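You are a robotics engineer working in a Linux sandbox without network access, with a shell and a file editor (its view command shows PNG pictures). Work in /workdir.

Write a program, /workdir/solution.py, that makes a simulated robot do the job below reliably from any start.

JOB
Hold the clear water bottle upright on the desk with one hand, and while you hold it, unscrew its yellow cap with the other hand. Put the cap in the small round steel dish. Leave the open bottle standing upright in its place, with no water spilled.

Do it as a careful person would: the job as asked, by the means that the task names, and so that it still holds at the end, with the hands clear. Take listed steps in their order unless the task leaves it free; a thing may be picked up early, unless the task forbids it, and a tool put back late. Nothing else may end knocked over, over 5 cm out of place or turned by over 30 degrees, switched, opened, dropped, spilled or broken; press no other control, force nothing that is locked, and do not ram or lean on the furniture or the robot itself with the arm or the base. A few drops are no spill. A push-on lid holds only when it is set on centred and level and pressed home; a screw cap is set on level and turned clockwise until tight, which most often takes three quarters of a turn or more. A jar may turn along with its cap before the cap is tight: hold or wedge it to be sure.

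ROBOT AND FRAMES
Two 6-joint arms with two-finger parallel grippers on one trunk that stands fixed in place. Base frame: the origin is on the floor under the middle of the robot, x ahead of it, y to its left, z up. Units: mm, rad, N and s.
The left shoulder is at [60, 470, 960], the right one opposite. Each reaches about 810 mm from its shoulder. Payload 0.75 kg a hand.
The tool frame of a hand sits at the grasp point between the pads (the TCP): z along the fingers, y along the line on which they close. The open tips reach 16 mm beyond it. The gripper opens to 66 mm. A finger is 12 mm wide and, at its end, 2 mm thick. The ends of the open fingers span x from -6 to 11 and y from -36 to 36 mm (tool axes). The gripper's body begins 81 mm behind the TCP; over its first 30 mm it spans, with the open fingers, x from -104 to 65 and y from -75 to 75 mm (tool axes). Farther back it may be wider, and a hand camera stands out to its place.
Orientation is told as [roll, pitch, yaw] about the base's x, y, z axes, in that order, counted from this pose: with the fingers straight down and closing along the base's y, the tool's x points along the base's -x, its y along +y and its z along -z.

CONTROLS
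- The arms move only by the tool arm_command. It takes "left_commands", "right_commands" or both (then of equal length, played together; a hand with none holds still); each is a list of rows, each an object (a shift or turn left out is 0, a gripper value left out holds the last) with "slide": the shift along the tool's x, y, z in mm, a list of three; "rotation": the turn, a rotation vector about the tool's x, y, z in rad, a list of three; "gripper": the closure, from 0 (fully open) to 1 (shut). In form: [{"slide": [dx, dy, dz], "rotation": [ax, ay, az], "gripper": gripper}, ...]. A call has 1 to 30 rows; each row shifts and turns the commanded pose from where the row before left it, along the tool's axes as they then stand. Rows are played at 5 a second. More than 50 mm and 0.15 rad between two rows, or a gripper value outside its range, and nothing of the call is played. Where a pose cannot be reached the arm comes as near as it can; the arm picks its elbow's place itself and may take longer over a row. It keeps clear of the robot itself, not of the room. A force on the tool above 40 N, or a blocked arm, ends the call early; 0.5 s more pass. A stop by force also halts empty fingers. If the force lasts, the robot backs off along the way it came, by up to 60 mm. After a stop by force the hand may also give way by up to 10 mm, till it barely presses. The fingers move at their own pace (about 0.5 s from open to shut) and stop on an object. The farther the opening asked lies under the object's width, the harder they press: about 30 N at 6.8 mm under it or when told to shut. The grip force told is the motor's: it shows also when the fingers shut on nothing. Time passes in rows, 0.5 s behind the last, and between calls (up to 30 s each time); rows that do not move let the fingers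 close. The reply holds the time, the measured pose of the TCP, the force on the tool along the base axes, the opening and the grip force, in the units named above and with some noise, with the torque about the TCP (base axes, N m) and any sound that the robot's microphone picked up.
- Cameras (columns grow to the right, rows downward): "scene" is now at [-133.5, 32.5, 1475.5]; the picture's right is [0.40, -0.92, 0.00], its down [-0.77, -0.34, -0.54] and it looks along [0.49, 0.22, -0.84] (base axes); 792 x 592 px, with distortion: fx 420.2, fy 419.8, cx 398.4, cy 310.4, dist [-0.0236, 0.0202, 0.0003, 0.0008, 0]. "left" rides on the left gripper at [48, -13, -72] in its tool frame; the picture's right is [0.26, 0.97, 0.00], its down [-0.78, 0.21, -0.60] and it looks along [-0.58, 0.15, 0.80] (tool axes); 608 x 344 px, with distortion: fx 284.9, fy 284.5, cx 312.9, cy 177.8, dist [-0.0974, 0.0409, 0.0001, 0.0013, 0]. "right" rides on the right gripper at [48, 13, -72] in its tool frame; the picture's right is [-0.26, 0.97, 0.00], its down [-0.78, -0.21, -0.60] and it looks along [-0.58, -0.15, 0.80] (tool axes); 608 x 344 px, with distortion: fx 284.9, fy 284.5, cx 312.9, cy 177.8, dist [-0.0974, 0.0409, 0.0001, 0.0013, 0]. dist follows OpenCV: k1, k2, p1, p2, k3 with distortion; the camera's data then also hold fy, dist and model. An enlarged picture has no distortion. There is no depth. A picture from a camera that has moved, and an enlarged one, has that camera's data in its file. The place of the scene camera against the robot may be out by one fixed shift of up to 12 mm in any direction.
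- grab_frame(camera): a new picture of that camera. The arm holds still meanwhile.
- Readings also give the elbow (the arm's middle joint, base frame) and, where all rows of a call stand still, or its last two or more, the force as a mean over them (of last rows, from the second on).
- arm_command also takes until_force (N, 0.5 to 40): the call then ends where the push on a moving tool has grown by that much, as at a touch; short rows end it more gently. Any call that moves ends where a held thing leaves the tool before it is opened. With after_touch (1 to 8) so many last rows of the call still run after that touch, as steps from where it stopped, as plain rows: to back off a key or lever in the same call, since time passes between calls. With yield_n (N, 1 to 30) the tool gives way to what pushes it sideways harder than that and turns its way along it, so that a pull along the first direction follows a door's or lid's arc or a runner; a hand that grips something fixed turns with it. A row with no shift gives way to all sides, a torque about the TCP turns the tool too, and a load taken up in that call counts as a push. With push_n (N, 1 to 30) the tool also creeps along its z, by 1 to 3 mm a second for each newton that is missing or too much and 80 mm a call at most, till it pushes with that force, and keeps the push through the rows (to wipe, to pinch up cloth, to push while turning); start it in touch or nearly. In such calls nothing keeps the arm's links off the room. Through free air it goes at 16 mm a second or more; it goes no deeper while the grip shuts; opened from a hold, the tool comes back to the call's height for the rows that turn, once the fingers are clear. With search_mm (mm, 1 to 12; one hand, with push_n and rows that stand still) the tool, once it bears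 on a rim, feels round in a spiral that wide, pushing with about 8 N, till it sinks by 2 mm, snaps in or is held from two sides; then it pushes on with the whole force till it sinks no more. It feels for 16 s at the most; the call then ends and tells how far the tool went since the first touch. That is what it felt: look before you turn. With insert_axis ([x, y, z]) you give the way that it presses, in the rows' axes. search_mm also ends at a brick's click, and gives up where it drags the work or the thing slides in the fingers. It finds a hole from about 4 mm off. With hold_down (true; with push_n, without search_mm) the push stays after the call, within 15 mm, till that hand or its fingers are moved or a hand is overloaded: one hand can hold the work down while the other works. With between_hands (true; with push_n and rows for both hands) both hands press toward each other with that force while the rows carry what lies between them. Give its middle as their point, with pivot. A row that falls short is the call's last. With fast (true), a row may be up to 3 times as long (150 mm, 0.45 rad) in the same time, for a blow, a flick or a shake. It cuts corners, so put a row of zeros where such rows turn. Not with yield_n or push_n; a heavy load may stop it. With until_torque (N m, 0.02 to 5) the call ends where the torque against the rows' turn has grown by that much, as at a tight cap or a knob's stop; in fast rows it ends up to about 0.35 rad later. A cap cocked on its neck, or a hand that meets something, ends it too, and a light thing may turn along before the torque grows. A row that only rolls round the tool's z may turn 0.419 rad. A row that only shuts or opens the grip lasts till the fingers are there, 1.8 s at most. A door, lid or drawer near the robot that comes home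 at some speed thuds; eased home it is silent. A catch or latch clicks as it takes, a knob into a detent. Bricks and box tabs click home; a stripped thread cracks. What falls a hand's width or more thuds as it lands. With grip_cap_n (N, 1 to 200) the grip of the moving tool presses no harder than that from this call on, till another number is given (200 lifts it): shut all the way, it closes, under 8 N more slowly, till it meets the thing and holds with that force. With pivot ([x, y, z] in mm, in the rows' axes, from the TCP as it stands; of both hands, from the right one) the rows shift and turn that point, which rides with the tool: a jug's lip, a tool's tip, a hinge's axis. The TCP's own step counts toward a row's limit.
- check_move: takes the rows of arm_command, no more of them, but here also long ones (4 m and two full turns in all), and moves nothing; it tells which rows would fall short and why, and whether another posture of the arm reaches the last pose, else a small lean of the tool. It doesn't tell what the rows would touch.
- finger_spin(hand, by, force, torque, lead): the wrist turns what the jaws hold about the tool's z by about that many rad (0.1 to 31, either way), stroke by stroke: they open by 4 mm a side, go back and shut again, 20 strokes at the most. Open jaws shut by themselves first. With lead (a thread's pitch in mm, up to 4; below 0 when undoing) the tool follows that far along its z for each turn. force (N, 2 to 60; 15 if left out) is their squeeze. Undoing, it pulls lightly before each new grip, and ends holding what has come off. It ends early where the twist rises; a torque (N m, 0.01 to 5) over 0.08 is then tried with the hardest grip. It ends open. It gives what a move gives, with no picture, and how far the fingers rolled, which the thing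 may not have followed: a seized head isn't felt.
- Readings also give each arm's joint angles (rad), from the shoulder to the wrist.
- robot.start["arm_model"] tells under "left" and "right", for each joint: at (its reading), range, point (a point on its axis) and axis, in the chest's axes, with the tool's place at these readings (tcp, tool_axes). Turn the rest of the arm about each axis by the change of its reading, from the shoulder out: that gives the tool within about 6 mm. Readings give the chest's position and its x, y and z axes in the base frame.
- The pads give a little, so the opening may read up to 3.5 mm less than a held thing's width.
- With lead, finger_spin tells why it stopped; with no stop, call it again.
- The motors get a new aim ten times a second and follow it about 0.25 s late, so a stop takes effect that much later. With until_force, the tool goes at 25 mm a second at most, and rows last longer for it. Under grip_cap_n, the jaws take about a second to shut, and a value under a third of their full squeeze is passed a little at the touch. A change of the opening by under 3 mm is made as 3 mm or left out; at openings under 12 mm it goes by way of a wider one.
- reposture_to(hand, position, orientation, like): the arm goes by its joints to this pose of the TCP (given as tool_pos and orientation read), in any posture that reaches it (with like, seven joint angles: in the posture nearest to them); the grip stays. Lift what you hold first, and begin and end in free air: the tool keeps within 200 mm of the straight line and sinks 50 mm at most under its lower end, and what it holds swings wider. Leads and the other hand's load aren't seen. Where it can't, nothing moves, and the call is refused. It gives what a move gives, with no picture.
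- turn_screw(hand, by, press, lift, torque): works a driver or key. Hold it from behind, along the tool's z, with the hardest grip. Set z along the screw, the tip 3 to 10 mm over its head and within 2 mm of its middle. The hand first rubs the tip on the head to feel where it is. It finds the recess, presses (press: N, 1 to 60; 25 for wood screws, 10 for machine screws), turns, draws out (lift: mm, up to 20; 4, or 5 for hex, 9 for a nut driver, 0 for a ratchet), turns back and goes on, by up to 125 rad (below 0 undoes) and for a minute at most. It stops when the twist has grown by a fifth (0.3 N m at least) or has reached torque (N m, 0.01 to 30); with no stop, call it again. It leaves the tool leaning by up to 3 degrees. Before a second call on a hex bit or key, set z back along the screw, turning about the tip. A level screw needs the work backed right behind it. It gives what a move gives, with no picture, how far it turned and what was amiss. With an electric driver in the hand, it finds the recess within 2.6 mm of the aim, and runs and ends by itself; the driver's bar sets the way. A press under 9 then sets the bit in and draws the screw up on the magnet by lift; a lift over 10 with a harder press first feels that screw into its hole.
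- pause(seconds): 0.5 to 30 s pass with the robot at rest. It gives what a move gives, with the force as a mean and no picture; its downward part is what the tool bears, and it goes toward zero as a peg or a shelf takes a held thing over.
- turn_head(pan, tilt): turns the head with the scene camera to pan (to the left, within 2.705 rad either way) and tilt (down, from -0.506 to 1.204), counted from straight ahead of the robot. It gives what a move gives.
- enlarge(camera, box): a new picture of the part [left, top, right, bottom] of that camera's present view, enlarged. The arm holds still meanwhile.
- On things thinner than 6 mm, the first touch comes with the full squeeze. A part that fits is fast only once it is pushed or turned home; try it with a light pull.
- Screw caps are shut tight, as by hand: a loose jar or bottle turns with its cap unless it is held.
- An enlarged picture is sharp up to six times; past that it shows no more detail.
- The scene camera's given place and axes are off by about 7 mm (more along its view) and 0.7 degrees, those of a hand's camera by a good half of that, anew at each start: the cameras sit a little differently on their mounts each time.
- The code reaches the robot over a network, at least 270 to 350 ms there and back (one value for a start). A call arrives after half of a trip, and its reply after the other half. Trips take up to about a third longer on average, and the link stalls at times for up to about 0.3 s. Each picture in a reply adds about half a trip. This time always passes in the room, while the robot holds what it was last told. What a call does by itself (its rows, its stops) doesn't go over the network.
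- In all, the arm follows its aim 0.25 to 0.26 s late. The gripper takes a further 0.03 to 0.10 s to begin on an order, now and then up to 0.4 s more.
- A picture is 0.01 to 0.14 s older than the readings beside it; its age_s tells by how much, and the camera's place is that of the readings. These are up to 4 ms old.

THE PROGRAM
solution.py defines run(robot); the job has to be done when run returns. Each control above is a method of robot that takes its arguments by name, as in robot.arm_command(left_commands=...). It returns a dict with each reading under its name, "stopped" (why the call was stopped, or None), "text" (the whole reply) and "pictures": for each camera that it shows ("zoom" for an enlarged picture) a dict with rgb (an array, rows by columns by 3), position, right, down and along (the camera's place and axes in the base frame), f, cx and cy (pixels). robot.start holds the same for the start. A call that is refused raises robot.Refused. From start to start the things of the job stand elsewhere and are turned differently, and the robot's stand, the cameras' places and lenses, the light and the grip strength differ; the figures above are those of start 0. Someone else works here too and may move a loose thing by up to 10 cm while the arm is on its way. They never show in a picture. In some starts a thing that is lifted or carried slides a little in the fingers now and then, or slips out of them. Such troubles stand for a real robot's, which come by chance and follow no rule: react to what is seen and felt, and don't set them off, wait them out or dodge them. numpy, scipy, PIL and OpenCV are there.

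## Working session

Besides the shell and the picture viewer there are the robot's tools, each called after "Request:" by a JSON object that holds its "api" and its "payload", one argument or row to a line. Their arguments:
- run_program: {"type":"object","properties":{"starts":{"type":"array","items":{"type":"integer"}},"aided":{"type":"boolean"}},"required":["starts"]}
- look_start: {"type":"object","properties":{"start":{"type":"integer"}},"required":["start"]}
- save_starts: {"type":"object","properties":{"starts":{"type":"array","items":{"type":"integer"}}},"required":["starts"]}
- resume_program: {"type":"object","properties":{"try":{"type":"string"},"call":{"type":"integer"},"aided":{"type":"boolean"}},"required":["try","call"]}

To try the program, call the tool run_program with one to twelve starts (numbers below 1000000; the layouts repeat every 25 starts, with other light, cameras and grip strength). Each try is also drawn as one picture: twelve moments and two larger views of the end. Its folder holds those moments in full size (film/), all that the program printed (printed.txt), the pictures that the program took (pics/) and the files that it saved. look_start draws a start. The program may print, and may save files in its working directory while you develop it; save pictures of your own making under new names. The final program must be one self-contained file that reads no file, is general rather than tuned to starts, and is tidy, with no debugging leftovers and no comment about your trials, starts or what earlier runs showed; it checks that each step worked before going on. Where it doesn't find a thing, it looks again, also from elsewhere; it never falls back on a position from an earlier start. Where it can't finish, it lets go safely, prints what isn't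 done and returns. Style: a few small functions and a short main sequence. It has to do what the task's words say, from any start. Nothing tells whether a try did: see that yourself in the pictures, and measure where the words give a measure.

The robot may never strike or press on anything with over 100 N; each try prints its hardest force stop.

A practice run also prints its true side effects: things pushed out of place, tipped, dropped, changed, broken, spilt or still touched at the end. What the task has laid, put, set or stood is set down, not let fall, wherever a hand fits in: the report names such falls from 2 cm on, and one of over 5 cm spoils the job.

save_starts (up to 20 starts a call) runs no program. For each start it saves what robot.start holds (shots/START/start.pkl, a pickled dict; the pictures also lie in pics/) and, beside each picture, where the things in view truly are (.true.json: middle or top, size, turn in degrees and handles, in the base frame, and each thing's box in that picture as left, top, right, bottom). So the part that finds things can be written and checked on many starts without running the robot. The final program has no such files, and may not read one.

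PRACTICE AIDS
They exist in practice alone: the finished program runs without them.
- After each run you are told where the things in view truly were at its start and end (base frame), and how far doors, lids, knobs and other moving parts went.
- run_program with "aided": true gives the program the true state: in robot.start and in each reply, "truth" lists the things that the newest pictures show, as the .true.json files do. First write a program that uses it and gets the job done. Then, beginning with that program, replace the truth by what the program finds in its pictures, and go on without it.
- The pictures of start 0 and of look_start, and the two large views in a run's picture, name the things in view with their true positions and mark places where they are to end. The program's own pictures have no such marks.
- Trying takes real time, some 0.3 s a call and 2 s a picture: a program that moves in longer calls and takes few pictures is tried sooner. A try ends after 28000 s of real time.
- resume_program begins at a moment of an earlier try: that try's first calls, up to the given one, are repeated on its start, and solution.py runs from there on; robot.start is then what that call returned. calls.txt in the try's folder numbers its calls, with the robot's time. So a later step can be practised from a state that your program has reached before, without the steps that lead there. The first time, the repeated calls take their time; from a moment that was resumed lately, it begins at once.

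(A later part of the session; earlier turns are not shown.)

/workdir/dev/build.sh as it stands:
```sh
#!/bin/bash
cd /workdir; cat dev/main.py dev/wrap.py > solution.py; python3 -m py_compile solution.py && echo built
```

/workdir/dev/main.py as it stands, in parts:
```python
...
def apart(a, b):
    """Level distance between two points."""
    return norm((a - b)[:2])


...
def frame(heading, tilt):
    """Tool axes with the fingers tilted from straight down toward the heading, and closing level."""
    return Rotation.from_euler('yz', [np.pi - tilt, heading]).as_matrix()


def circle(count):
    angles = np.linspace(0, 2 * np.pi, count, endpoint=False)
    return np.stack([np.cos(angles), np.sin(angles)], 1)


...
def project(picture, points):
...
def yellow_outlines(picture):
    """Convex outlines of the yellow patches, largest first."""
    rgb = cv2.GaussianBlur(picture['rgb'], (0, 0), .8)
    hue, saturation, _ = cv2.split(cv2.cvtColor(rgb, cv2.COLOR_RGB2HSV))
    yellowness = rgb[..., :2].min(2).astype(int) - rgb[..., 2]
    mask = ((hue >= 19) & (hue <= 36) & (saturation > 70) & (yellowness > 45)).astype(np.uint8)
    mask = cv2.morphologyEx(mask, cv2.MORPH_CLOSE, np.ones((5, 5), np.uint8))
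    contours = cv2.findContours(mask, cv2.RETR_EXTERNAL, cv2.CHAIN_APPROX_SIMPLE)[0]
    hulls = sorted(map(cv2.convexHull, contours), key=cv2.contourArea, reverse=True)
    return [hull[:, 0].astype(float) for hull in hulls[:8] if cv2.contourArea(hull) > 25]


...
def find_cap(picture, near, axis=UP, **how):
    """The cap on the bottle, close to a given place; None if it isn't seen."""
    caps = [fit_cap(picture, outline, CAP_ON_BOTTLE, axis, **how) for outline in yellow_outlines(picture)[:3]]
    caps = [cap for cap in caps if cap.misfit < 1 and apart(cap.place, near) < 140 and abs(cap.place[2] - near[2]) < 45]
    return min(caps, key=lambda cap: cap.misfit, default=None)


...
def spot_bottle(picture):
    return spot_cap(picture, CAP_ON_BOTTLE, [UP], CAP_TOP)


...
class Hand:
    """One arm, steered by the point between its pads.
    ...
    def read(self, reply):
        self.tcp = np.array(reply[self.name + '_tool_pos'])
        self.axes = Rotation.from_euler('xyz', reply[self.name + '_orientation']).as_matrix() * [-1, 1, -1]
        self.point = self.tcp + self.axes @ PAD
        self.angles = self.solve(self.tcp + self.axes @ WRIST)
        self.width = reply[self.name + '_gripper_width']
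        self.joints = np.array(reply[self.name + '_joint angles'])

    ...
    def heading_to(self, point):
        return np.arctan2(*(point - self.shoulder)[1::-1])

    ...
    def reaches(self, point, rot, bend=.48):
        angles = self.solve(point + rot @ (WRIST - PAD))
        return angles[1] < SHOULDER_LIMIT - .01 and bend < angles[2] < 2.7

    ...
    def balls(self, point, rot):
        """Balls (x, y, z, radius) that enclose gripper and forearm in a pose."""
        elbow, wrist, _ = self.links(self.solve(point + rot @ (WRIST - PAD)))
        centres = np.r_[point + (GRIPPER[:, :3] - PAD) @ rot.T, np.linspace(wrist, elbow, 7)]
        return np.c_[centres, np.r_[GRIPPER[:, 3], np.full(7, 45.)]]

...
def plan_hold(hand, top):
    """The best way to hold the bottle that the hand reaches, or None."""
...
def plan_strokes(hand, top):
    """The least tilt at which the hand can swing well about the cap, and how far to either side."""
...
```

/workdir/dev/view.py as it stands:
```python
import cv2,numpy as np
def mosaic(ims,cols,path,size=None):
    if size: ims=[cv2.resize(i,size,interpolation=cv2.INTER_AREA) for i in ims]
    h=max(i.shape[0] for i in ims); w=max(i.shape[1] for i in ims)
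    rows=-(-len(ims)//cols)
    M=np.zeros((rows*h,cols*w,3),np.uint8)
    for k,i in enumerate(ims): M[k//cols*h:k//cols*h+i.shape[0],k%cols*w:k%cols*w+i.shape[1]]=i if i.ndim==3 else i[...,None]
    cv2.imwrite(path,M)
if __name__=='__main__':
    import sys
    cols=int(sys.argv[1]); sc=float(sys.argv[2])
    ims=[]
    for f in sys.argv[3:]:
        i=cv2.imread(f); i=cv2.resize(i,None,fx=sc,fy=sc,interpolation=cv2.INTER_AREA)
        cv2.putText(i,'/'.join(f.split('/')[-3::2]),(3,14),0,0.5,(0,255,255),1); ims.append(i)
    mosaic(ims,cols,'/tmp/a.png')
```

View /tmp/a.png

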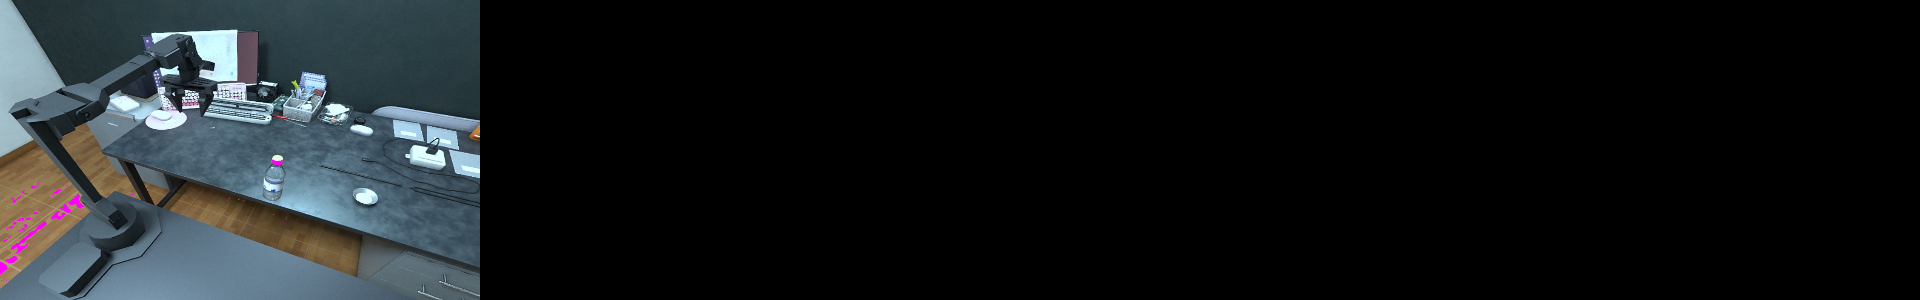

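```bash
cd /workdir && cat > /tmp/t5.py <<'EOF'
import sys,pickle,cv2,numpy as np,json,glob
sys.path.insert(0,'dev')
import main as M
np.set_printoptions(precision=1,suppress=True,linewidth=200)
def mk(lo,hi,sat,ymax,rel,ymin):
  def yo(picture):
    rgb = cv2.GaussianBlur(picture['rgb'], (0, 0), .8)
    hue, saturation, value = cv2.split(cv2.cvtColor(rgb, cv2.COLOR_RGB2HSV))
    y = rgb[..., :2].min(2).astype(int) - rgb[..., 2]
    mask = ((hue >= lo) & (hue <= hi) & (saturation > sat) & (y > np.clip(rel*value,ymin,ymax))).astype(np.uint8)
    mask = cv2.morphologyEx(mask, cv2.MORPH_CLOSE, np.ones((5, 5), np.uint8))
    contours = cv2.findContours(mask, cv2.RETR_EXTERNAL, cv2.CHAIN_APPROX_SIMPLE)[0]
    hulls = sorted(map(cv2.convexHull, contours), key=cv2.contourArea, reverse=True)
    return [hull[:, 0].astype(float) for hull in hulls[:20] if cv2.contourArea(hull) > 25]
  return yo
V={'old':mk(19,36,70,45,1,45),'a':mk(18,38,0,45,.37,14),'b':mk(18,38,0,36,.37,14),'c':mk(18,38,0,45,.45,14)}
res={k:[] for k in V}
for s in range(40):
    st=pickle.load(open(f'shots/{s}/start.pkl','rb')); p=st['pictures']['scene']
    T={t['name']:t for t in json.load(open(f'shots/{s}/pics/000_scene.true.json'))['things']}
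    for k in V:
        M.yellow_outlines=V[k]; c=M.spot_bottle(p)
        res[k].append((np.nan,np.nan) if c is None or 'lid' not in T else (c.misfit,M.apart(c.place,np.array(T['lid']['centre']))))
for k in V:
    r=np.array(res[k]); print(k,'miss',np.where(np.isnan(r[:,0]))[0],'misfit',np.nanpercentile(r[:,0],[50,90,100]),'err',np.nanpercentile(r[:,1],[50,90,100]))
for f in sorted(glob.glob('runs/012*/log.pkl')):
    print(f)
    for name,a,r in pickle.load(open(f,'rb')):
        if name=='fn:find_cap':
            line=''
            for k in V:
                M.yellow_outlines=V[k]; c=M.find_cap(*a[:-1],**a[-1])
                line+=f'{k}: '+('None'.ljust(44) if c is None else f'{c.place} {np.degrees(c.axis[:2])} {c.misfit:.2f}'.ljust(44))
            print(line)
EOF
python3 /tmp/t5.py
```

```text
old miss [23] misfit [0.9 1.9 2.9] err [12.3 22.  28.5]
a miss [] misfit [0.8 1.4 2.7] err [11.5 21.9 28.5]
b miss [] misfit [0.7 1.  2.5] err [11.9 21.9 27.5]
c miss [] misfit [0.7 1.6 2.7] err [12.2 21.9 28.3]
runs/012_start2/log.pkl
old: [433.  176.2 973.8] [-2.5 -3.2] 0.35        a: [433.9 177.8 974.2] [-2.8 -2.9] 0.19        b: [432.3 175.4 973.8] [-1.8 -2.2] 0.29        c: [433.1 176.4 973.8] [-2.3 -2.8] 0.37        
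old: [422.5 163.9 970.1] [-3.1 -2.7] 0.18        a: [420.2 160.2 969.4] [-2.4 -2.9] 0.30        b: [420.2 160.2 969.4] [-2.3 -2.9] 0.28        c: [421.9 162.5 970.1] [-2.8 -3.9] 0.26        
old: [421.9 163.3 969.4] [-3.  -2.9] 0.26        a: [419.3 159.3 968. ] [-2. -3.] 0.23          b: [419.3 159.3 968. ] [-2. -3.] 0.23          c: [422.1 162.9 970.1] [-2.1 -6.3] 0.39        
old: [421.5 163.4 969.6] [-1.9 -2.1] 0.26        a: [420.3 161.9 969.4] [-3.4 -4.1] 0.28        b: [420.3 161.8 969.4] [-3.2 -4.4] 0.26        c: [421.1 162.9 968.9] [-0.5  0.2] 0.29        
old: None                                        a: [420.2 163.2 968.8] [-2.2  1.9] 0.61        b: [420.1 163.2 968.8] [-2.2  1.9] 0.47        c: [420.4 164.8 969.7] [-5.3  4.4] 0.52        
old: [440.7 186.8 976. ] [ 0.3 -0.6] 0.47        a: [438.3 183.1 975. ] [ 0.5 -0.6] 0.24        b: [432.9 176.2 973.7] [-0.4 -1.2] 0.27        c: [438.8 183.8 975.2] [ 0.4 -0.6] 0.20        
old: [422.2 163.2 969.6] [-2.4 -2.9] 0.22        a: [419.4 158.8 968.4] [-2.  -2.3] 0.20        b: [419.4 158.8 968.4] [-2.  -2.3] 0.21        c: [421.9 162.6 969.8] [-2.2 -4.3] 0.17        
old: [437.  181.8 975.1] [-1.1 -2.7] 0.20        a: [437.1 182.1 975.1] [-1.2 -2.8] 0.19        b: [431.3 173.4 972.9] [ 0.8 -1.1] 0.24        c: [437.1 182.1 975.1] [-1.2 -2.8] 0.19        
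old: [422.6 163.3 969.3] [-0.9 -2.1] 0.19        a: [419.4 158.7 968. ] [-0.7  0.2] 0.26        b: [419.3 158.7 968. ] [-0.7  0.2] 0.26        c: [422.  162.6 969.6] [-1.4 -2.9] 0.22        
old: [421.9 162.8 969.3] [-2.8 -3.5] 0.25        a: [420.5 160.4 969.3] [-2.4 -6.2] 0.39        b: [420.5 160.4 969.2] [-2.4 -6.1] 0.39        c: [422.6 163.4 970.3] [-1.5 -4.9] 0.42        
old: None                                        a: [420.8 162.7 969.8] [-4.  -3.4] 0.32        b: [420.8 162.7 969.8] [-3.9 -3.4] 0.32        c: [421.3 164.1 969.5] [-2.1  1.4] 0.32        
old: [434.5 178.  974.4] [-1.9 -2.8] 0.31        a: [435.6 180.1 974.9] [-2.6 -2.7] 0.24        b: [430.8 172.5 973.4] [-1.3 -3.9] 0.31        c: [435.8 180.4 975. ] [-2.6 -2.7] 0.24        
old: [422.1 162.8 969.9] [-2.5 -4.2] 0.39        a: [418.4 157.5 967.6] [-1.3  0.6] 0.37        b: [418.4 157.5 967.6] [-1.3  0.6] 0.37        c: [422.3 163.  970.1] [-1.6 -4.3] 0.46        
old: [421.7 163.  969.5] [-2.3 -2.5] 0.14        a: [419.7 160.1 968.8] [-2.4 -3. ] 0.30        b: [420.  160.2 968.8] [-1.9 -3. ] 0.32        c: [421.7 162.5 969.9] [-2.1 -4.8] 0.27        
old: None                                        a: [420.1 162.5 969.2] [-4.4 -0.3] 0.36        b: [420.1 162.2 969.1] [-3.9 -1.8] 0.26        c: [422.  164.3 970. ] [-0.7  0.3] 0.42        
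runs/012_start5/log.pkl
old: [432.3  86.1 964.7] [1.4 1.7] 0.28          a: [429.8  88.7 964.8] [1.3 4. ] 0.54          b: [426.8  91.4 963.9] [2.3 3. ] 0.45          c: [432.5  86.2 964.9] [2.3 2.7] 0.18          
old: [431.6  87.4 965.6] [2.1 2.9] 0.16          a: [429.3  89.6 965.8] [0.1 5.6] 0.36          b: [427.6  91.1 964.8] [1.2 4.3] 0.26          c: [430.8  88.1 965.7] [2.1 2.8] 0.17          
old: [430.5  87.8 966.2] [-0.1  3.8] 0.18        a: [429.4  89.  966.2] [-1.2  5.5] 0.26        b: [429.1  89.3 966. ] [-0.7  5.6] 0.27        c: [430.4  88.  966.3] [0.2 3.8] 0.15          
old: [432.1  87.4 967.7] [-0.5  5.5] 0.15        a: [431.   88.3 967.5] [-1.   5.7] 0.16        b: [430.4  88.6 966.9] [-0.3  5.1] 0.18        c: [431.8  87.7 967.8] [-0.6  6.6] 0.13        
old: None                                        a: [431.5  88.4 968.4] [-1.5  9.3] 0.36        b: [431.4  88.4 968.2] [-1.1  9. ] 0.36        c: [431.7  88.  968.8] [-2.7  9.7] 0.21        
old: [429.9  88.6 963.8] [2.3 2.7] 0.23          a: [426.1  92.4 963.4] [2.8 3.1] 0.41          b: [426.   92.5 963.4] [2.8 3.1] 0.39          c: [430.1  88.2 964.1] [2.3 2.3] 0.24          
old: [431.1  87.7 965.3] [1.9 2.6] 0.21          a: [428.9  89.7 965.4] [-0.3  4.8] 0.26        b: [427.8  90.4 965. ] [-0.2  4.3] 0.20        c: [430.4  88.3 965.3] [1.8 2.4] 0.15          
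old: [430.9  87.6 966.7] [-0.9  5. ] 0.18        a: [430.   88.1 966.7] [-1.6  4.4] 0.25        b: [429.   89.2 966. ] [-0.1  4.4] 0.25        c: [430.7  88.2 966.6] [0.  5.5] 0.22          
old: [432.   87.1 967.6] [0.1 4.3] 0.22          a: [431.1  88.  967.7] [-1.1  5.7] 0.19        b: [430.6  88.3 967.2] [-0.2  5. ] 0.19        c: [432.   87.4 967.8] [0.3 5.9] 0.14          
old: [437.5  81.  973.2] [2.5 3.3] 0.48          a: [430.2  87.5 967.1] [0.  0.1] 0.40          b: [430.1  87.7 966.9] [0.7 1.1] 0.41          c: [431.   87.6 967.2] [1.8 2.8] 0.57          
old: [428.7  91.5 962.8] [1.9 2.1] 0.28          a: [428.5  90.1 963.4] [1.1 1.8] 0.57          b: [428.5  88.8 964.4] [0.7 2.4] 0.53          c: [429.   91.8 962.5] [3.1 1.1] 0.40          
old: [430.   92.6 964.2] [ 1.7 -0.6] 0.22        a: [429.3  91.5 964.7] [-0.2  0. ] 0.37        b: [429.1  90.3 965. ] [-0.  0.] 0.42          c: [429.5  92.2 964.5] [-0.  0.] 0.35          
old: [435.5  92.5 967.3] [0.6 2.8] 0.42          a: [437.3  93.4 966.6] [-0.8  2.4] 0.56        b: [434.7  92.2 967.6] [-0.4  2.1] 0.41        c: [435.3  92.3 967.4] [0.4 2.2] 0.45          
old: [440.   97.4 967.8] [1.9 4.7] 0.45          a: [440.   97.2 967.8] [1.7 4.2] 0.39          b: [440.4  98.3 967.3] [-1.3  5.1] 0.44        c: [440.1  97.4 967.8] [1.6 4.3] 0.36          
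old: [436.   92.5 966.9] [-0.3  2. ] 0.46        a: [436.3  92.6 967. ] [-0.3  2. ] 0.40        b: [435.5  92.4 967.3] [-0.3  1.9] 0.38        c: [436.2  92.6 966.9] [-0.3  1.9] 0.44        
old: [432.9  92.8 967.1] [-0.4  2.9] 0.35        a: [432.6  92.9 967.4] [-0.   3.2] 0.44        b: [432.2  92.8 967.5] [-0.5  3. ] 0.37        c: [432.6  92.9 967.3] [0.  3.2] 0.35          
old: [434.9  95.2 967.5] [-0.5  3.2] 0.54        a: [434.3  95.5 967.8] [-0.9  4.5] 0.38        b: [434.2  95.1 967.9] [-0.4  3.3] 0.48        c: [434.7  95.2 967.6] [-0.1  3.3] 0.53        
runs/012_start6/log.pkl
old: [ 415.9 -101.1  970. ] [1.9 6.2] 0.28       a: [ 416.1 -100.9  969.9] [5.2 3.6] 0.34       b: [414.3 -98.3 969.2] [5.1 3.5] 0.15          c: [ 416.2 -101.4  970.2] [2.7 6.8] 0.30       
old: [ 416.7 -100.8  968.6] [2.1 3.8] 0.21       a: [ 417.  -101.   968.7] [4.1 2.7] 0.17       b: [415.8 -99.1 968.2] [4.  2.8] 0.17          c: [ 417.1 -101.1  968.7] [3.8 2.7] 0.16       
old: [415.8 -98.2 968.1] [1.2 5. ] 0.18          a: [414.9 -96.5 967.7] [2.  4.6] 0.10          b: [414.6 -96.1 967.4] [2.4 4.1] 0.06          c: [415.5 -97.2 967.9] [2.2 4.7] 0.17          
old: [416.7 -98.2 968.6] [0.5 5.8] 0.19          a: [416.7 -97.7 968.6] [1.7 5.6] 0.24          b: [416.3 -97.4 968.2] [1.4 5. ] 0.21          c: [417.  -97.8 968.6] [2.2 6.1] 0.20          
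old: [417.2 -97.5 968.7] [1.9 9.1] 0.22          a: [416.3 -97.5 967.4] [2.6 2.7] 0.42          b: [416.2 -97.4 967.3] [2.8 2.9] 0.37          c: [416.4 -97.7 967.6] [2.5 2.6] 0.43          
old: [423.5 -82.4 965.4] [-10.3  -2.3] 0.65      a: [423.8 -84.6 974.2] [-10.1  -1.9] 0.58      b: [423.8 -84.9 975. ] [-9.9 -1.6] 0.51        c: [424.3 -83.7 971.5] [-7.8 -1.5] 0.49        
old: [422.5 -83.9 965.6] [-1.9 -1.1] 0.21        a: [422.3 -84.4 967. ] [-4.3 -2.2] 0.30        b: [422.5 -84.6 967.2] [-3.8 -1.9] 0.28        c: [422.5 -84.3 966.8] [-3.5 -2. ] 0.29        
old: [422.6 -83.8 966.2] [-2.7 -1. ] 0.26        a: [422.1 -84.4 967.4] [-6.2 -2.3] 0.25        b: [422.3 -84.5 967.6] [-5.7 -2. ] 0.25        c: [422.3 -84.2 967.2] [-5.5 -2. ] 0.35        
old: [424.2 -84.7 966.6] [-1.9 -2. ] 0.21        a: [424.1 -84.7 966.8] [-1.9 -2. ] 0.20        b: [424.  -84.5 967.2] [-1.9 -1.9] 0.20        c: [424.1 -84.7 966.8] [-1.9 -2. ] 0.20        
old: [424.3 -85.2 966. ] [-1.  -0.9] 0.22        a: [424.3 -85.2 966.1] [-1.1 -1. ] 0.19        b: [424.  -85.  966.7] [-1.3 -1.2] 0.23        c: [424.3 -85.2 966.1] [-1.1 -1. ] 0.19        
old: [423.  -85.5 967.6] [-1.  -0.9] 0.09        a: [423.  -85.4 967.7] [-1.  -0.9] 0.08        b: [422.9 -85.3 968. ] [-1.  -0.9] 0.08        c: [423.  -85.4 967.7] [-1.  -0.9] 0.09        
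old: [423.  -85.  967.7] [-1.  -0.9] 0.11        a: [423.  -85.  967.8] [-1.  -0.9] 0.07        b: [422.8 -84.8 968.3] [-1.  -0.9] 0.08        c: [423.  -85.  967.8] [-1.  -0.9] 0.07        
```

```bash
cd /workdir && python3 - <<'EOF'
s=open('/tmp/t5.py').read()
s=s.replace("def mk(lo,hi,sat,ymax,rel,ymin):","def mk(lo,hi,sat,ymax,rel,ymin,loc=0,k=5):")
s=s.replace("(y > np.clip(rel*value,ymin,ymax)))","(y > np.clip(rel*value,ymin,ymax)) & (y > loc*cv2.dilate(y.astype(np.int16),np.ones((k,k)))))")
s=s.replace("V={'old':mk(19,36,70,45,1,45),'a':mk(18,38,0,45,.37,14),'b':mk(18,38,0,36,.37,14),'c':mk(18,38,0,45,.45,14)}","V={'c':mk(18,38,0,45,.45,14),'d':mk(18,38,0,36,.4,14,.45),'e':mk(19,38,0,36,.4,14,.45),'f':mk(19,38,0,36,.4,14,.35,7)}")
open('/tmp/t5.py','w').write(s)
EOF
python3 /tmp/t5.py
```

```text
c miss [] misfit [0.7 1.6 2.7] err [12.2 21.9 28.3]
d miss [] misfit [0.7 1.2 2.7] err [11.8 22.1 27.3]
e miss [] misfit [0.7 1.2 2.7] err [11.8 22.1 27.3]
f miss [] misfit [0.6 1.3 2.3] err [11.3 22.1 26.9]
runs/012_start2/log.pkl
c: [433.1 176.4 973.8] [-2.3 -2.8] 0.37        d: [429.9 172.  972.2] [-1.6  1.2] 0.42        e: [429.9 172.  972.2] [-1.6  1.2] 0.42        f: [432.5 175.5 973.6] [-1.1 -1.1] 0.36        
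c: [421.9 162.5 970.1] [-2.8 -3.9] 0.26        d: [421.9 162.9 969.6] [-2. -1.] 0.17          e: [421.9 162.9 969.6] [-2. -1.] 0.17          f: [420.9 161.4 969.3] [-2.6 -1.3] 0.23        
c: [422.1 162.9 970.1] [-2.1 -6.3] 0.39        d: [420.9 161.6 968.5] [-1.5 -1.4] 0.18        e: [420.9 161.6 968.5] [-1.5 -1.4] 0.18        f: [420.7 161.3 968.5] [-1.6 -1.4] 0.17        
c: [421.1 162.9 968.9] [-0.5  0.2] 0.29        d: [421.1 162.6 969.1] [-1.3 -1.8] 0.22        e: [421.1 162.6 969.1] [-1.3 -1.8] 0.22        f: [420.6 162.3 968.7] [-1.5 -0.7] 0.28        
c: [420.4 164.8 969.7] [-5.3  4.4] 0.52        d: [420.8 162.9 968.7] [-0.6  0.4] 0.36        e: [420.8 162.9 968.7] [-0.6  0.4] 0.36        f: [420.5 162.7 968.4] [-0.6  0.4] 0.42        
c: [438.8 183.8 975.2] [ 0.4 -0.6] 0.20        d: [432.  174.7 973. ] [-0.1 -0.2] 0.32        e: [432.  174.7 973. ] [-0.1 -0.2] 0.32        f: [432.9 176.2 973.7] [-0.4 -1.2] 0.27        
c: [421.9 162.6 969.8] [-2.2 -4.3] 0.17        d: [421.4 161.8 968.9] [-1.6 -1.8] 0.20        e: [421.4 161.8 968.9] [-1.6 -1.8] 0.20        f: [420.4 160.2 968.1] [-1.   0.4] 0.25        
c: [437.1 182.1 975.1] [-1.2 -2.8] 0.19        d: [430.8 172.7 972.5] [-0.1 -0.1] 0.24        e: [430.8 172.7 972.5] [-0.1 -0.1] 0.24        f: [431.1 173.3 972.9] [ 0.2 -1.2] 0.28        
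c: [422.  162.6 969.6] [-1.4 -2.9] 0.22        d: [421.9 162.2 969. ] [-1.  -1.1] 0.17        e: [421.9 162.2 969. ] [-1.  -1.1] 0.17        f: [421.4 161.6 968.9] [-1.3 -0.9] 0.23        
c: [422.6 163.4 970.3] [-1.5 -4.9] 0.42        d: [421.3 161.7 968.8] [-2.2 -2.3] 0.20        e: [421.3 161.7 968.8] [-2.2 -2.3] 0.20        f: [420.9 161.  968.6] [-1.7 -2.5] 0.23        
c: [421.3 164.1 969.5] [-2.1  1.4] 0.32        d: [421.7 162.8 969.7] [-1.3 -4.4] 0.24        e: [421.7 162.8 969.7] [-1.3 -4.4] 0.24        f: [421.6 162.7 969.6] [-1.4 -4.7] 0.26        
c: [435.8 180.4 975. ] [-2.6 -2.7] 0.24        d: [429.  170.3 972.1] [-0.4  0. ] 0.30        e: [429.  170.3 972.1] [-0.4  0. ] 0.30        f: [430.9 172.5 973.4] [-1.3 -4. ] 0.32        
c: [422.3 163.  970.1] [-1.6 -4.3] 0.46        d: [420.9 161.1 968.6] [-1.4  0.6] 0.24        e: [420.9 161.1 968.6] [-1.4  0.6] 0.24        f: [421.2 162.  969.2] [-2.7 -1.2] 0.26        
c: [421.7 162.5 969.9] [-2.1 -4.8] 0.27        d: [421.2 161.8 969.2] [-2.1 -2.8] 0.26        e: [421.2 161.8 969.2] [-2.1 -2.8] 0.26        f: [420.8 161.3 969.2] [-2.9 -3.8] 0.29        
c: [422.  164.3 970. ] [-0.7  0.3] 0.42        d: [420.7 162.1 968.4] [-0.4  0.1] 0.27        e: [420.7 162.1 968.4] [-0.4  0.1] 0.27        f: [420.7 162.3 968.8] [-1.4 -0.9] 0.22        
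runs/012_start5/log.pkl
c: [432.5  86.2 964.9] [2.3 2.7] 0.18          d: [433.3  85.  964.6] [1.  1.1] 0.20          e: [433.3  85.  964.6] [1.  1.1] 0.20          f: [430.7  87.2 964.2] [1.2 1.2] 0.28          
c: [430.8  88.1 965.7] [2.1 2.8] 0.17          d: [430.8  87.5 965.3] [1.3 1.5] 0.32          e: [430.8  87.5 965.3] [1.3 1.5] 0.32          f: [429.3  89.  964.8] [1.7 2.1] 0.22          
c: [430.4  88.  966.3] [0.2 3.8] 0.15          d: [430.6  87.5 965.7] [1.4 1.8] 0.32          e: [430.6  87.5 965.7] [1.4 1.8] 0.32          f: [429.7  88.6 965.3] [1.7 2.2] 0.22          
c: [431.8  87.7 967.8] [-0.6  6.6] 0.13        d: [430.7  88.2 966.7] [-0.4  4.5] 0.21        e: [430.7  88.2 966.7] [-0.4  4.5] 0.21        f: [430.9  88.2 967.2] [-1.  6.] 0.23          
c: [431.7  88.  968.8] [-2.7  9.7] 0.21        d: [430.9  87.8 966.9] [1.5 2.3] 0.41          e: [430.9  87.8 966.9] [1.5 2.3] 0.41          f: [430.8  87.8 966.9] [1.4 2.2] 0.39          
c: [430.1  88.2 964.1] [2.3 2.3] 0.24          d: [434.7  83.6 964.8] [1.2 1.6] 0.36          e: [434.7  83.6 964.8] [1.2 1.6] 0.36          f: [429.8  88.7 963.5] [2.4 2.6] 0.18          
c: [430.4  88.3 965.3] [1.8 2.4] 0.15          d: [430.9  87.5 965. ] [1.5 1.8] 0.22          e: [430.9  87.5 965. ] [1.5 1.8] 0.22          f: [429.9  88.6 964.8] [1.9 2.4] 0.22          
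c: [430.7  88.2 966.6] [0.  5.5] 0.22          d: [430.5  87.5 965.7] [1.1 1.4] 0.28          e: [430.5  87.5 965.7] [1.1 1.4] 0.28          f: [429.9  88.6 965.5] [2.2 2.8] 0.26          
c: [432.   87.4 967.8] [0.3 5.9] 0.14          d: [431.   87.8 967. ] [0.1 4.1] 0.28          e: [431.   87.8 967. ] [0.1 4.1] 0.28          f: [430.7  88.  966.8] [0.6 3.6] 0.22          
c: [431.   87.6 967.2] [1.8 2.8] 0.57          d: [430.5  87.8 966.8] [1.2 2. ] 0.42          e: [430.5  87.8 966.8] [1.2 2. ] 0.42          f: [430.4  87.7 966.9] [0.9 1.5] 0.42          
c: [429.   91.8 962.5] [3.1 1.1] 0.40          d: [428.3  90.6 963.1] [0.5 0.2] 0.39          e: [428.3  90.6 963.1] [0.5 0.2] 0.39          f: [429.   90.6 963.1] [2.2 0.1] 0.38          
c: [429.5  92.2 964.5] [-0.  0.] 0.35          d: [429.6  92.2 964.3] [-0.  -0.1] 0.30        e: [429.6  92.2 964.3] [-0.  -0.1] 0.30        f: [429.3  91.1 964.7] [ 0. -0.] 0.36          
c: [435.3  92.3 967.4] [0.4 2.2] 0.45          d: [435.3  92.5 967.2] [-0.6  2.4] 0.31        e: [435.3  92.5 967.2] [-0.6  2.4] 0.31        f: [435.2  92.4 967.4] [-0.5  2.2] 0.39        
c: [440.1  97.4 967.8] [1.6 4.3] 0.36          d: [439.8  97.5 967.7] [0.9 4.6] 0.34          e: [439.8  97.5 967.7] [0.9 4.6] 0.34          f: [439.4  97.3 967.9] [1.2 4.6] 0.34          
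c: [436.2  92.6 966.9] [-0.3  1.9] 0.44        d: [436.4  92.6 966.6] [-0.3  1.7] 0.44        e: [436.4  92.6 966.6] [-0.3  1.7] 0.44        f: [436.1  92.5 966.9] [-0.4  1.7] 0.40        
c: [432.6  92.9 967.3] [0.  3.2] 0.35          d: [432.6  92.8 967. ] [-0.7  2.9] 0.33        e: [432.6  92.8 967. ] [-0.6  2.8] 0.33        f: [432.4  92.7 967.2] [-0.6  2.9] 0.30        
c: [434.7  95.2 967.6] [-0.1  3.3] 0.53        d: [434.9  95.3 967.3] [-0.6  3.7] 0.45        e: [434.9  95.3 967.3] [-0.6  3.7] 0.45        f: [434.7  95.2 967.5] [-0.5  3.4] 0.46        
runs/012_start6/log.pkl
c: [ 416.2 -101.4  970.2] [2.7 6.8] 0.30       d: [ 417.3 -104.1  970.2] [1.7 4.5] 0.22       e: [ 417.3 -104.1  970.2] [1.7 4.5] 0.22       f: [ 416.2 -102.4  969.7] [2.9 3.4] 0.23       
c: [ 417.1 -101.1  968.7] [3.8 2.7] 0.16       d: [ 416.  -100.   967.9] [2.7 2.1] 0.20       e: [ 416.  -100.   967.9] [2.7 2.1] 0.20       f: [415.7 -99.5 968.1] [1.7 3.5] 0.20          
c: [415.5 -97.2 967.9] [2.2 4.7] 0.17          d: [415.5 -98.1 967.3] [2.1 1.9] 0.13          e: [415.5 -98.1 967.3] [2.1 1.9] 0.13          f: [415.5 -97.9 967.5] [2.  3.4] 0.17          
c: [417.  -97.8 968.6] [2.2 6.1] 0.20          d: [416.4 -98.  968.2] [0.2 5.1] 0.18          e: [416.4 -98.  968.2] [0.2 5.1] 0.18          f: [416.1 -97.8 968.3] [-0.5  5.7] 0.21        
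c: [416.4 -97.7 967.6] [2.5 2.6] 0.43          d: [416.  -97.2 966.7] [2.1 2.3] 0.37          e: [416.  -97.2 966.7] [2.1 2.3] 0.37          f: [416.  -97.3 966.9] [2.1 2.3] 0.34          
c: [424.3 -83.7 971.5] [-7.8 -1.5] 0.49        d: [424.6 -83.7 972.3] [-5.  -0.8] 0.44        e: [424.6 -83.8 972.4] [-5.  -0.9] 0.41        f: [424.7 -84.  972.8] [-4.9 -0.9] 0.33        
c: [422.5 -84.3 966.8] [-3.5 -2. ] 0.29        d: [422.5 -84.  965.8] [-1.6 -0.8] 0.18        e: [422.5 -83.9 965.7] [-1.  -0.5] 0.16        f: [422.5 -84.1 966.1] [-1.8 -0.9] 0.22        
c: [422.3 -84.2 967.2] [-5.5 -2. ] 0.35        d: [422.5 -83.7 966.1] [-2.4 -0.9] 0.20        e: [422.5 -83.7 966. ] [-2.5 -1. ] 0.21        f: [422.5 -83.9 966.4] [-3.1 -1.2] 0.22        
c: [424.1 -84.7 966.8] [-1.9 -2. ] 0.20        d: [424.4 -84.9 966.6] [-1.6 -1.6] 0.21        e: [424.4 -84.9 966.6] [-1.6 -1.6] 0.21        f: [424.1 -84.7 967. ] [-1.9 -2. ] 0.19        
c: [424.3 -85.2 966.1] [-1.1 -1. ] 0.19        d: [424.5 -85.4 965.9] [-1.1 -1. ] 0.21        e: [424.5 -85.4 965.9] [-1.1 -1. ] 0.21        f: [424.3 -85.2 966.3] [-1.3 -1.2] 0.21        
c: [423.  -85.4 967.7] [-1.  -0.9] 0.09        d: [423.2 -85.7 967.3] [-1.  -0.9] 0.12        e: [423.2 -85.7 967.3] [-1.  -0.9] 0.12        f: [423.1 -85.5 967.7] [-1.  -0.9] 0.09        
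c: [423.  -85.  967.8] [-1.  -0.9] 0.07        d: [423.3 -85.3 967.4] [-1.  -0.9] 0.12        e: [423.3 -85.3 967.4] [-1.  -0.9] 0.12        f: [423. -85. 968.] [-1.  -0.9] 0.09           
```

```bash
cd /workdir && python3 - <<'EOF'
s=open('dev/main.py').read()
old=s[s.index("    hue, saturation, _ = cv2.split"):s.index("    mask = cv2.morphologyEx")]
new='''    hue, _, value = cv2.split(cv2.cvtColor(rgb, cv2.COLOR_RGB2HSV))
    yellowness = rgb[..., :2].min(2).astype(np.int16) - rgb[..., 2]
    least = np.maximum(np.clip(.4 * value, 14, 36), .45 * cv2.dilate(yellowness, np.ones((5, 5))))
    mask = ((hue >= 18) & (hue <= 38) & (yellowness > least)).astype(np.uint8)
'''
s=s.replace(old,new).replace("hulls[:8]","hulls[:20]")
open('dev/main.py','w').write(s)
EOF
cat > /tmp/t6.py <<'EOF'
import sys,pickle,json,numpy as np,time
sys.path.insert(0,'dev')
import main as M
from numpy.linalg import norm
np.set_printoptions(precision=0,suppress=True,linewidth=200)
class R: pass
r=R(); r.start=pickle.load(open('shots/0/start.pkl','rb')); L=M.Hand(r,'left'); Rr=M.Hand(r,'right')
def room(a,b): return (norm(a[:,None,:3]-b[:,:3],axis=2)-a[:,None,3]-b[:,3]).min()
lay={0:(367,83),1:(448,3),2:(419,162),3:(513,-73),5:(429,93),7:(478,-46),9:(474,197),10:(467,70),12:(403,34),13:(372,138),19:(415,111),20:(492,143),21:(519,34),22:(561,76),23:(398,115),24:(456,63),6:(421,-90),4:(375,-209)}
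for s,xy in lay.items():
    top=np.r_[xy,966.]
    dl,dr=M.apart(top,L.shoulder),M.apart(top,Rr.shoulder)
    H,Tn=(L,Rr) if dr<max(dl,685) and dl>465 else (Rr,L)
    hold=M.plan_hold(H,top); tilt,sw=M.plan_strokes(Tn,top)
    print(s,xy,f'dl{dl:.0f} dr{dr:.0f}',Tn.name,tuple(hold),tilt,round(sw,2))
    for away in (0,.3,.6):
        rot=M.frame(H.heading_to(top)-H.side*away,hold.tilt); p=top-hold.drop*M.UP+hold.depth*rot[:,2]
        hb=H.balls(p,rot)
        print('   away',away,H.reaches(p,rot,.32),np.array([room(Tn.balls(top,M.frame(Tn.heading_to(top)+a,tilt)),hb) for a in np.linspace(-sw,sw,9)]))
EOF
python3 /tmp/t6.py; python3 -c "
import pickle;s=pickle.load(open('/workdir/shots/0/start.pkl','rb'));print(s['arm_model']['left']['range'])"; sed -n 110,200p runs/012_start5/printed.txt | cut -c1-260 | grep '!!'
```

```text
0 (367, 83) dl494 dr632 right (101.0, 1.45, 23) 0.55 0.7
   away 0 True [18. 19. 22. 27. 32. 37. 41. 45. 50.]
   away 0.3 True [21. 25. 30. 36. 40. 44. 49. 53. 58.]
   away 0.6 True [29. 34. 39. 43. 47. 52. 57. 61. 59.]
1 (448, 3) dl607 dr612 right (101.0, 1.45, 23) 0.45 0.75
   away 0 True [20. 19. 20. 22. 25. 30. 36. 41. 46.]
   away 0.3 True [19. 21. 24. 28. 33. 39. 44. 49. 54.]
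   away 0.6 True [22. 26. 31. 37. 42. 47. 52. 57. 62.]
2 (419, 162) dl473 dr727 left (101.0, 1.45, 23) 0 1.45
   away 0 True [53. 46. 35. 26. 22. 23. 30. 41. 50.]
   away 0.3 True [43. 55. 44. 33. 25. 22. 24. 32. 43.]
   away 0.6 False [34. 45. 54. 42. 31. 24. 22. 25. 33.]
3 (513, -73) dl707 dr602 right (101.0, 1.45, 23) 0.35 0.65
   away 0 True [24. 22. 21. 21. 22. 24. 28. 32. 37.]
   away 0.3 True [21. 21. 22. 24. 27. 31. 36. 41. 46.]
   away 0.6 True [21. 24. 27. 31. 35. 41. 46. 50. 54.]
5 (429, 93) dl527 dr673 right (101.0, 1.45, 23) 0.75 0.6
   away 0 True [14. 16. 19. 23. 28. 33. 36. 39. 43.]
   away 0.3 True [19. 23. 28. 33. 36. 39. 43. 47. 51.]
   away 0.6 True [28. 33. 36. 39. 43. 47. 51. 55. 59.]
7 (478, -46) dl664 dr595 right (101.0, 1.45, 23) 0.35 0.75
   away 0 True [24. 22. 20. 21. 23. 27. 31. 37. 43.]
   away 0.3 True [21. 21. 22. 25. 29. 35. 41. 46. 51.]
   away 0.6 True [21. 24. 28. 33. 38. 44. 49. 54. 59.]
9 (474, 197) dl496 dr785 left (54.0, 1.42, 11) 0 1.45
   away 0 True [24. 21. 18. 10.  8. 15. 22. 21. 17.]
   away 0.3 False [23. 23. 21. 17.  9.  9. 16. 22. 21.]
   away 0.6 False [21. 23. 23. 21. 15.  8. 10. 18. 21.]
10 (467, 70) dl571 dr676 right (101.0, 1.45, 23) 0.85 0.7
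   away 0 True [ 9. 12. 15. 19. 25. 31. 36. 39. 43.]
   away 0.3 True [14. 18. 23. 29. 35. 38. 42. 47. 51.]
   away 0.6 True [22. 28. 34. 37. 41. 45. 50. 55. 59.]
12 (403, 34) dl555 dr610 right (101.0, 1.45, 23) 0.45 0.75
   away 0 True [19. 19. 21. 24. 28. 33. 39. 44. 49.]
   away 0.3 True [20. 22. 26. 31. 37. 42. 47. 52. 57.]
   away 0.6 True [24. 29. 35. 40. 45. 50. 55. 60. 60.]
13 (372, 138) dl455 dr683 left (101.0, 1.45, 23) 0 1.45
   away 0 True [48. 51. 39. 29. 23. 22. 27. 36. 47.]
   away 0.3 True [38. 50. 49. 37. 28. 22. 22. 28. 38.]
   away 0.6 True [30. 40. 52. 47. 35. 26. 22. 23. 30.]
19 (415, 111) dl505 dr681 right (101.0, 1.45, 23) 0.85 0.65
   away 0 True [11. 14. 18. 23. 29. 34. 37. 41. 45.]
   away 0.3 True [17. 22. 28. 34. 37. 40. 44. 49. 53.]
   away 0.6 True [27. 33. 36. 40. 44. 48. 52. 57. 61.]
20 (492, 143) dl542 dr750 left (101.0, 1.45, 23) 0 1.45
   away 0 True [52. 41. 30. 23. 22. 26. 34. 46. 48.]
   away 0.3 True [48. 50. 39. 29. 23. 22. 27. 36. 47.]
   away 0.6 False [39. 50. 48. 37. 27. 22. 22. 28. 38.]
21 (519, 34) dl633 dr682 right (101.0, 1.45, 23) 0.85 0.65
   away 0 True [ 8. 11. 13. 17. 21. 27. 33. 36. 40.]
   away 0.3 True [13. 16. 20. 26. 32. 36. 39. 43. 47.]
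   away 0.6 True [20. 25. 31. 35. 38. 42. 46. 51. 55.]
22 (561, 76) dl637 dr741 left (101.0, 1.45, 23) 0.55 0.65
   away 0 True [37. 32. 27. 23. 20. 18. 17. 18. 20.]
   away 0.3 True [44. 40. 37. 31. 27. 23. 20. 18. 17.]
   away 0.6 False [52. 48. 44. 40. 36. 31. 26. 22. 19.]
23 (398, 115) dl490 dr676 right (101.0, 1.45, 23) 0.85 0.7
   away 0 True [11. 14. 19. 24. 31. 35. 39. 43. 47.]
   away 0.3 True [17. 23. 29. 34. 38. 42. 46. 51. 55.]
   away 0.6 True [27. 34. 37. 41. 45. 49. 54. 59. 62.]
24 (456, 63) dl568 dr664 right (101.0, 1.45, 23) 0.75 0.7
   away 0 True [13. 14. 16. 20. 26. 32. 36. 40. 44.]
   away 0.3 True [15. 19. 24. 30. 35. 39. 43. 47. 52.]
   away 0.6 True [23. 28. 34. 38. 42. 46. 51. 55. 60.]
6 (421, -90) dl666 dr524 right (101.0, 1.45, 23) 0 1.45
   away 0 True [50. 39. 29. 23. 22. 27. 36. 47. 51.]
   away 0.3 True [41. 31. 24. 22. 26. 34. 45. 53. 42.]
   away 0.6 True [32. 24. 22. 25. 32. 43. 55. 44. 33.]
4 (375, -209) dl748 dr409 right (101.0, 1.45, 23) 0 1.45
   away 0 True [49. 39. 29. 23. 22. 27. 36. 48. 51.]
   away 0.3 True [40. 30. 23. 22. 26. 35. 46. 53. 41.]
   away 0.6 False [32. 24. 22. 25. 33. 44. 55. 43. 32.]
[[-3.05433, 3.05433], [-1.81514, 1.22173], [0.0, 0.0], [0.03491, 3.10669], [-3.05433, 3.05433], [-1.8326, 2.19911], [-3.05433, 3.05433]]
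#86 !! arm_command stopped=stopped in row 2 (right hand): the force on the tool passed its limit at 40 N (the readings are from after the stop) (hand on the other arm); the commanded pose is now the measured one []
```

```bash
cd /workdir && ls runs/012_start5/film; python3 dev/view.py 2 0.9 runs/012_start5/film/*1[012]*.png runs/012_start5/film/*08*.png
```

```text
00_0s.png
01_9s.png
02_18s.png
03_35s.png
04_48s.png
05_59s.png
06_71s.png
07_83s.png
08_93s.png
09_110s.png
10_124s.png
11_136s.png
```

View /tmp/a.png

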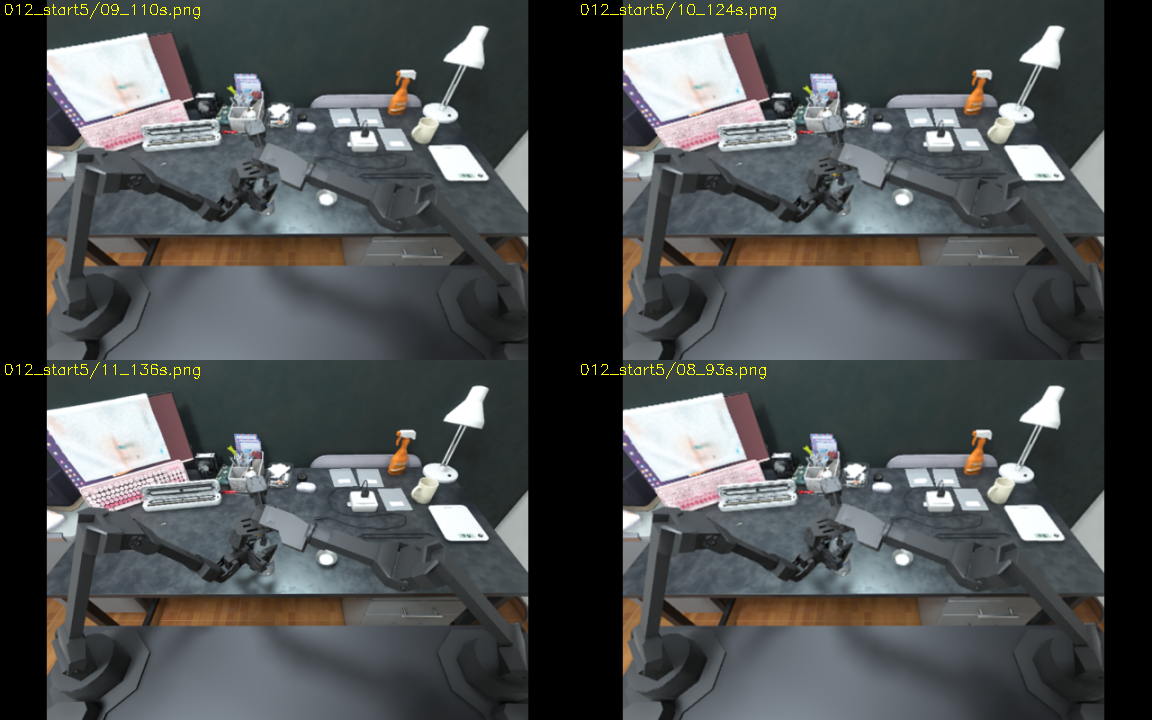

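```bash
cd /workdir && cat > /tmp/t7.py <<'EOF'
import sys,pickle,cv2,numpy as np
sys.path.insert(0,'dev')
import main as M
from view import mosaic
from scipy.spatial.transform import Rotation
ims=[]
def pose(r,h): return np.array(r[h+'_tool_pos']), Rotation.from_euler('xyz', r[h+'_orientation']).as_matrix()*[-1,1,-1]
def draw(p,r,h,sc=2,crop=None):
    im=cv2.resize(np.clip(p['rgb'][...,::-1]*1.0,0,255).astype(np.uint8),None,fx=sc,fy=sc,interpolation=cv2.INTER_CUBIC)
    im=(255*(im/255.)**.6).astype(np.uint8)
    t,R=pose(r,h)
    for b in M.GRIPPER:
        c=t+R@b[:3]; d=(c-p['position'])@p['along']
        if d<30: continue
        u=M.project(p,c)*sc; cv2.circle(im,tuple(int(v) for v in u),int(b[3]*p['f']/d*sc),(0,255,0),1)
    if crop: im=im[crop[1]*sc:crop[3]*sc,crop[0]*sc:crop[2]*sc]
    return im
for f,idx in (('012_start6',[0,1]),('012_start5',[0,1])):
    L=pickle.load(open(f'runs/{f}/log.pkl','rb'))
    G=[r for n,k,r in L if n=='grab_frame' and k['camera']=='right']
    for i in idx: ims.append(cv2.resize(draw(G[i]['pictures']['right'],G[i],'left'),None,fx=.75,fy=.75))
mosaic(ims,2,'/tmp/a.png')
ims=[]
L=pickle.load(open(f'runs/012_start5/log.pkl','rb'))
r=[r for n,k,r in L if n=='grab_frame' and k['camera']=='scene'][0]
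ims.append(draw(r['pictures']['scene'],r,'left',4,(0,60,200,300)));ims.append(draw(r['pictures']['scene'],r,'right',4,(592,60,792,300)))
mosaic(ims,2,'/tmp/b.png')
EOF
python3 /tmp/t7.py
```

```text
Traceback (most recent call last):
  File "/tmp/t7.py", line 21, in <module>
    for i in idx: ims.append(cv2.resize(draw(G[i]['pictures']['right'],G[i],'left'),None,fx=.75,fy=.75))
                                        ~~~~^^^^^^^^^^^^^^^^^^^^^^^^^^^^^^^^^^^^^^^
  File "/tmp/t7.py", line 11, in draw
    t,R=pose(r,h)
        ~~~~^^^^^
  File "/tmp/t7.py", line 7, in pose
    def pose(r,h): return np.array(r[h+'_tool_pos']), Rotation.from_euler('xyz', r[h+'_orientation']).as_matrix()*[-1,1,-1]
                                   ~^^^^^^^^^^^^^^^
KeyError: 'left_tool_pos'
```

View /tmp/a.png

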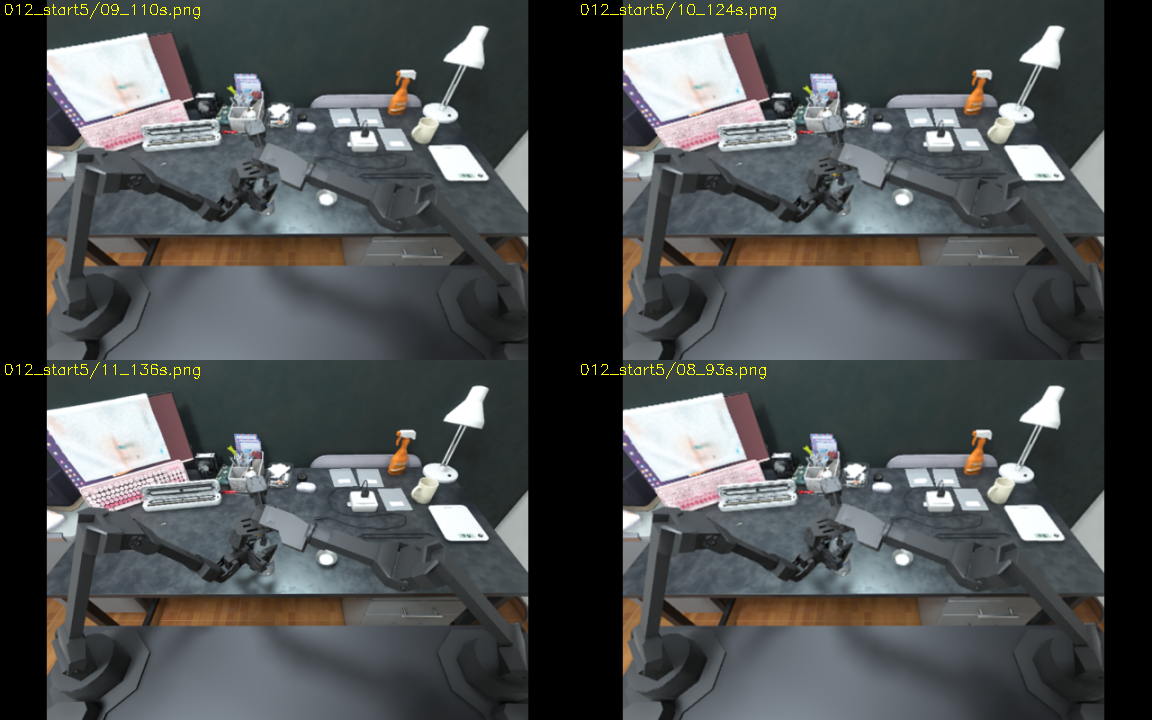

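View /tmp/b.png

```text
The path /tmp/b.png does not exist. Please provide a valid path.
```

```bash
cd /workdir && python3 - <<'EOF'
s=open('/tmp/t7.py').read()
s=s.replace("ims=[]\ndef pose","""ims=[]
def load(f):
    L=pickle.load(open(f'runs/{f}/log.pkl','rb')); st={}; out=[]
    for n,k,r in L:
        if isinstance(r,dict): st={**st,**r}; out.append((n,k,st))
    return out
def pose""").replace("L=pickle.load(open(f'runs/{f}/log.pkl','rb'))\n    G","L=load(f)\n    G").replace("L=pickle.load(open(f'runs/012_start5/log.pkl','rb'))","L=load('012_start5')")
open('/tmp/t7.py','w').write(s)
EOF
python3 /tmp/t7.py
```

```text
(no output)
```

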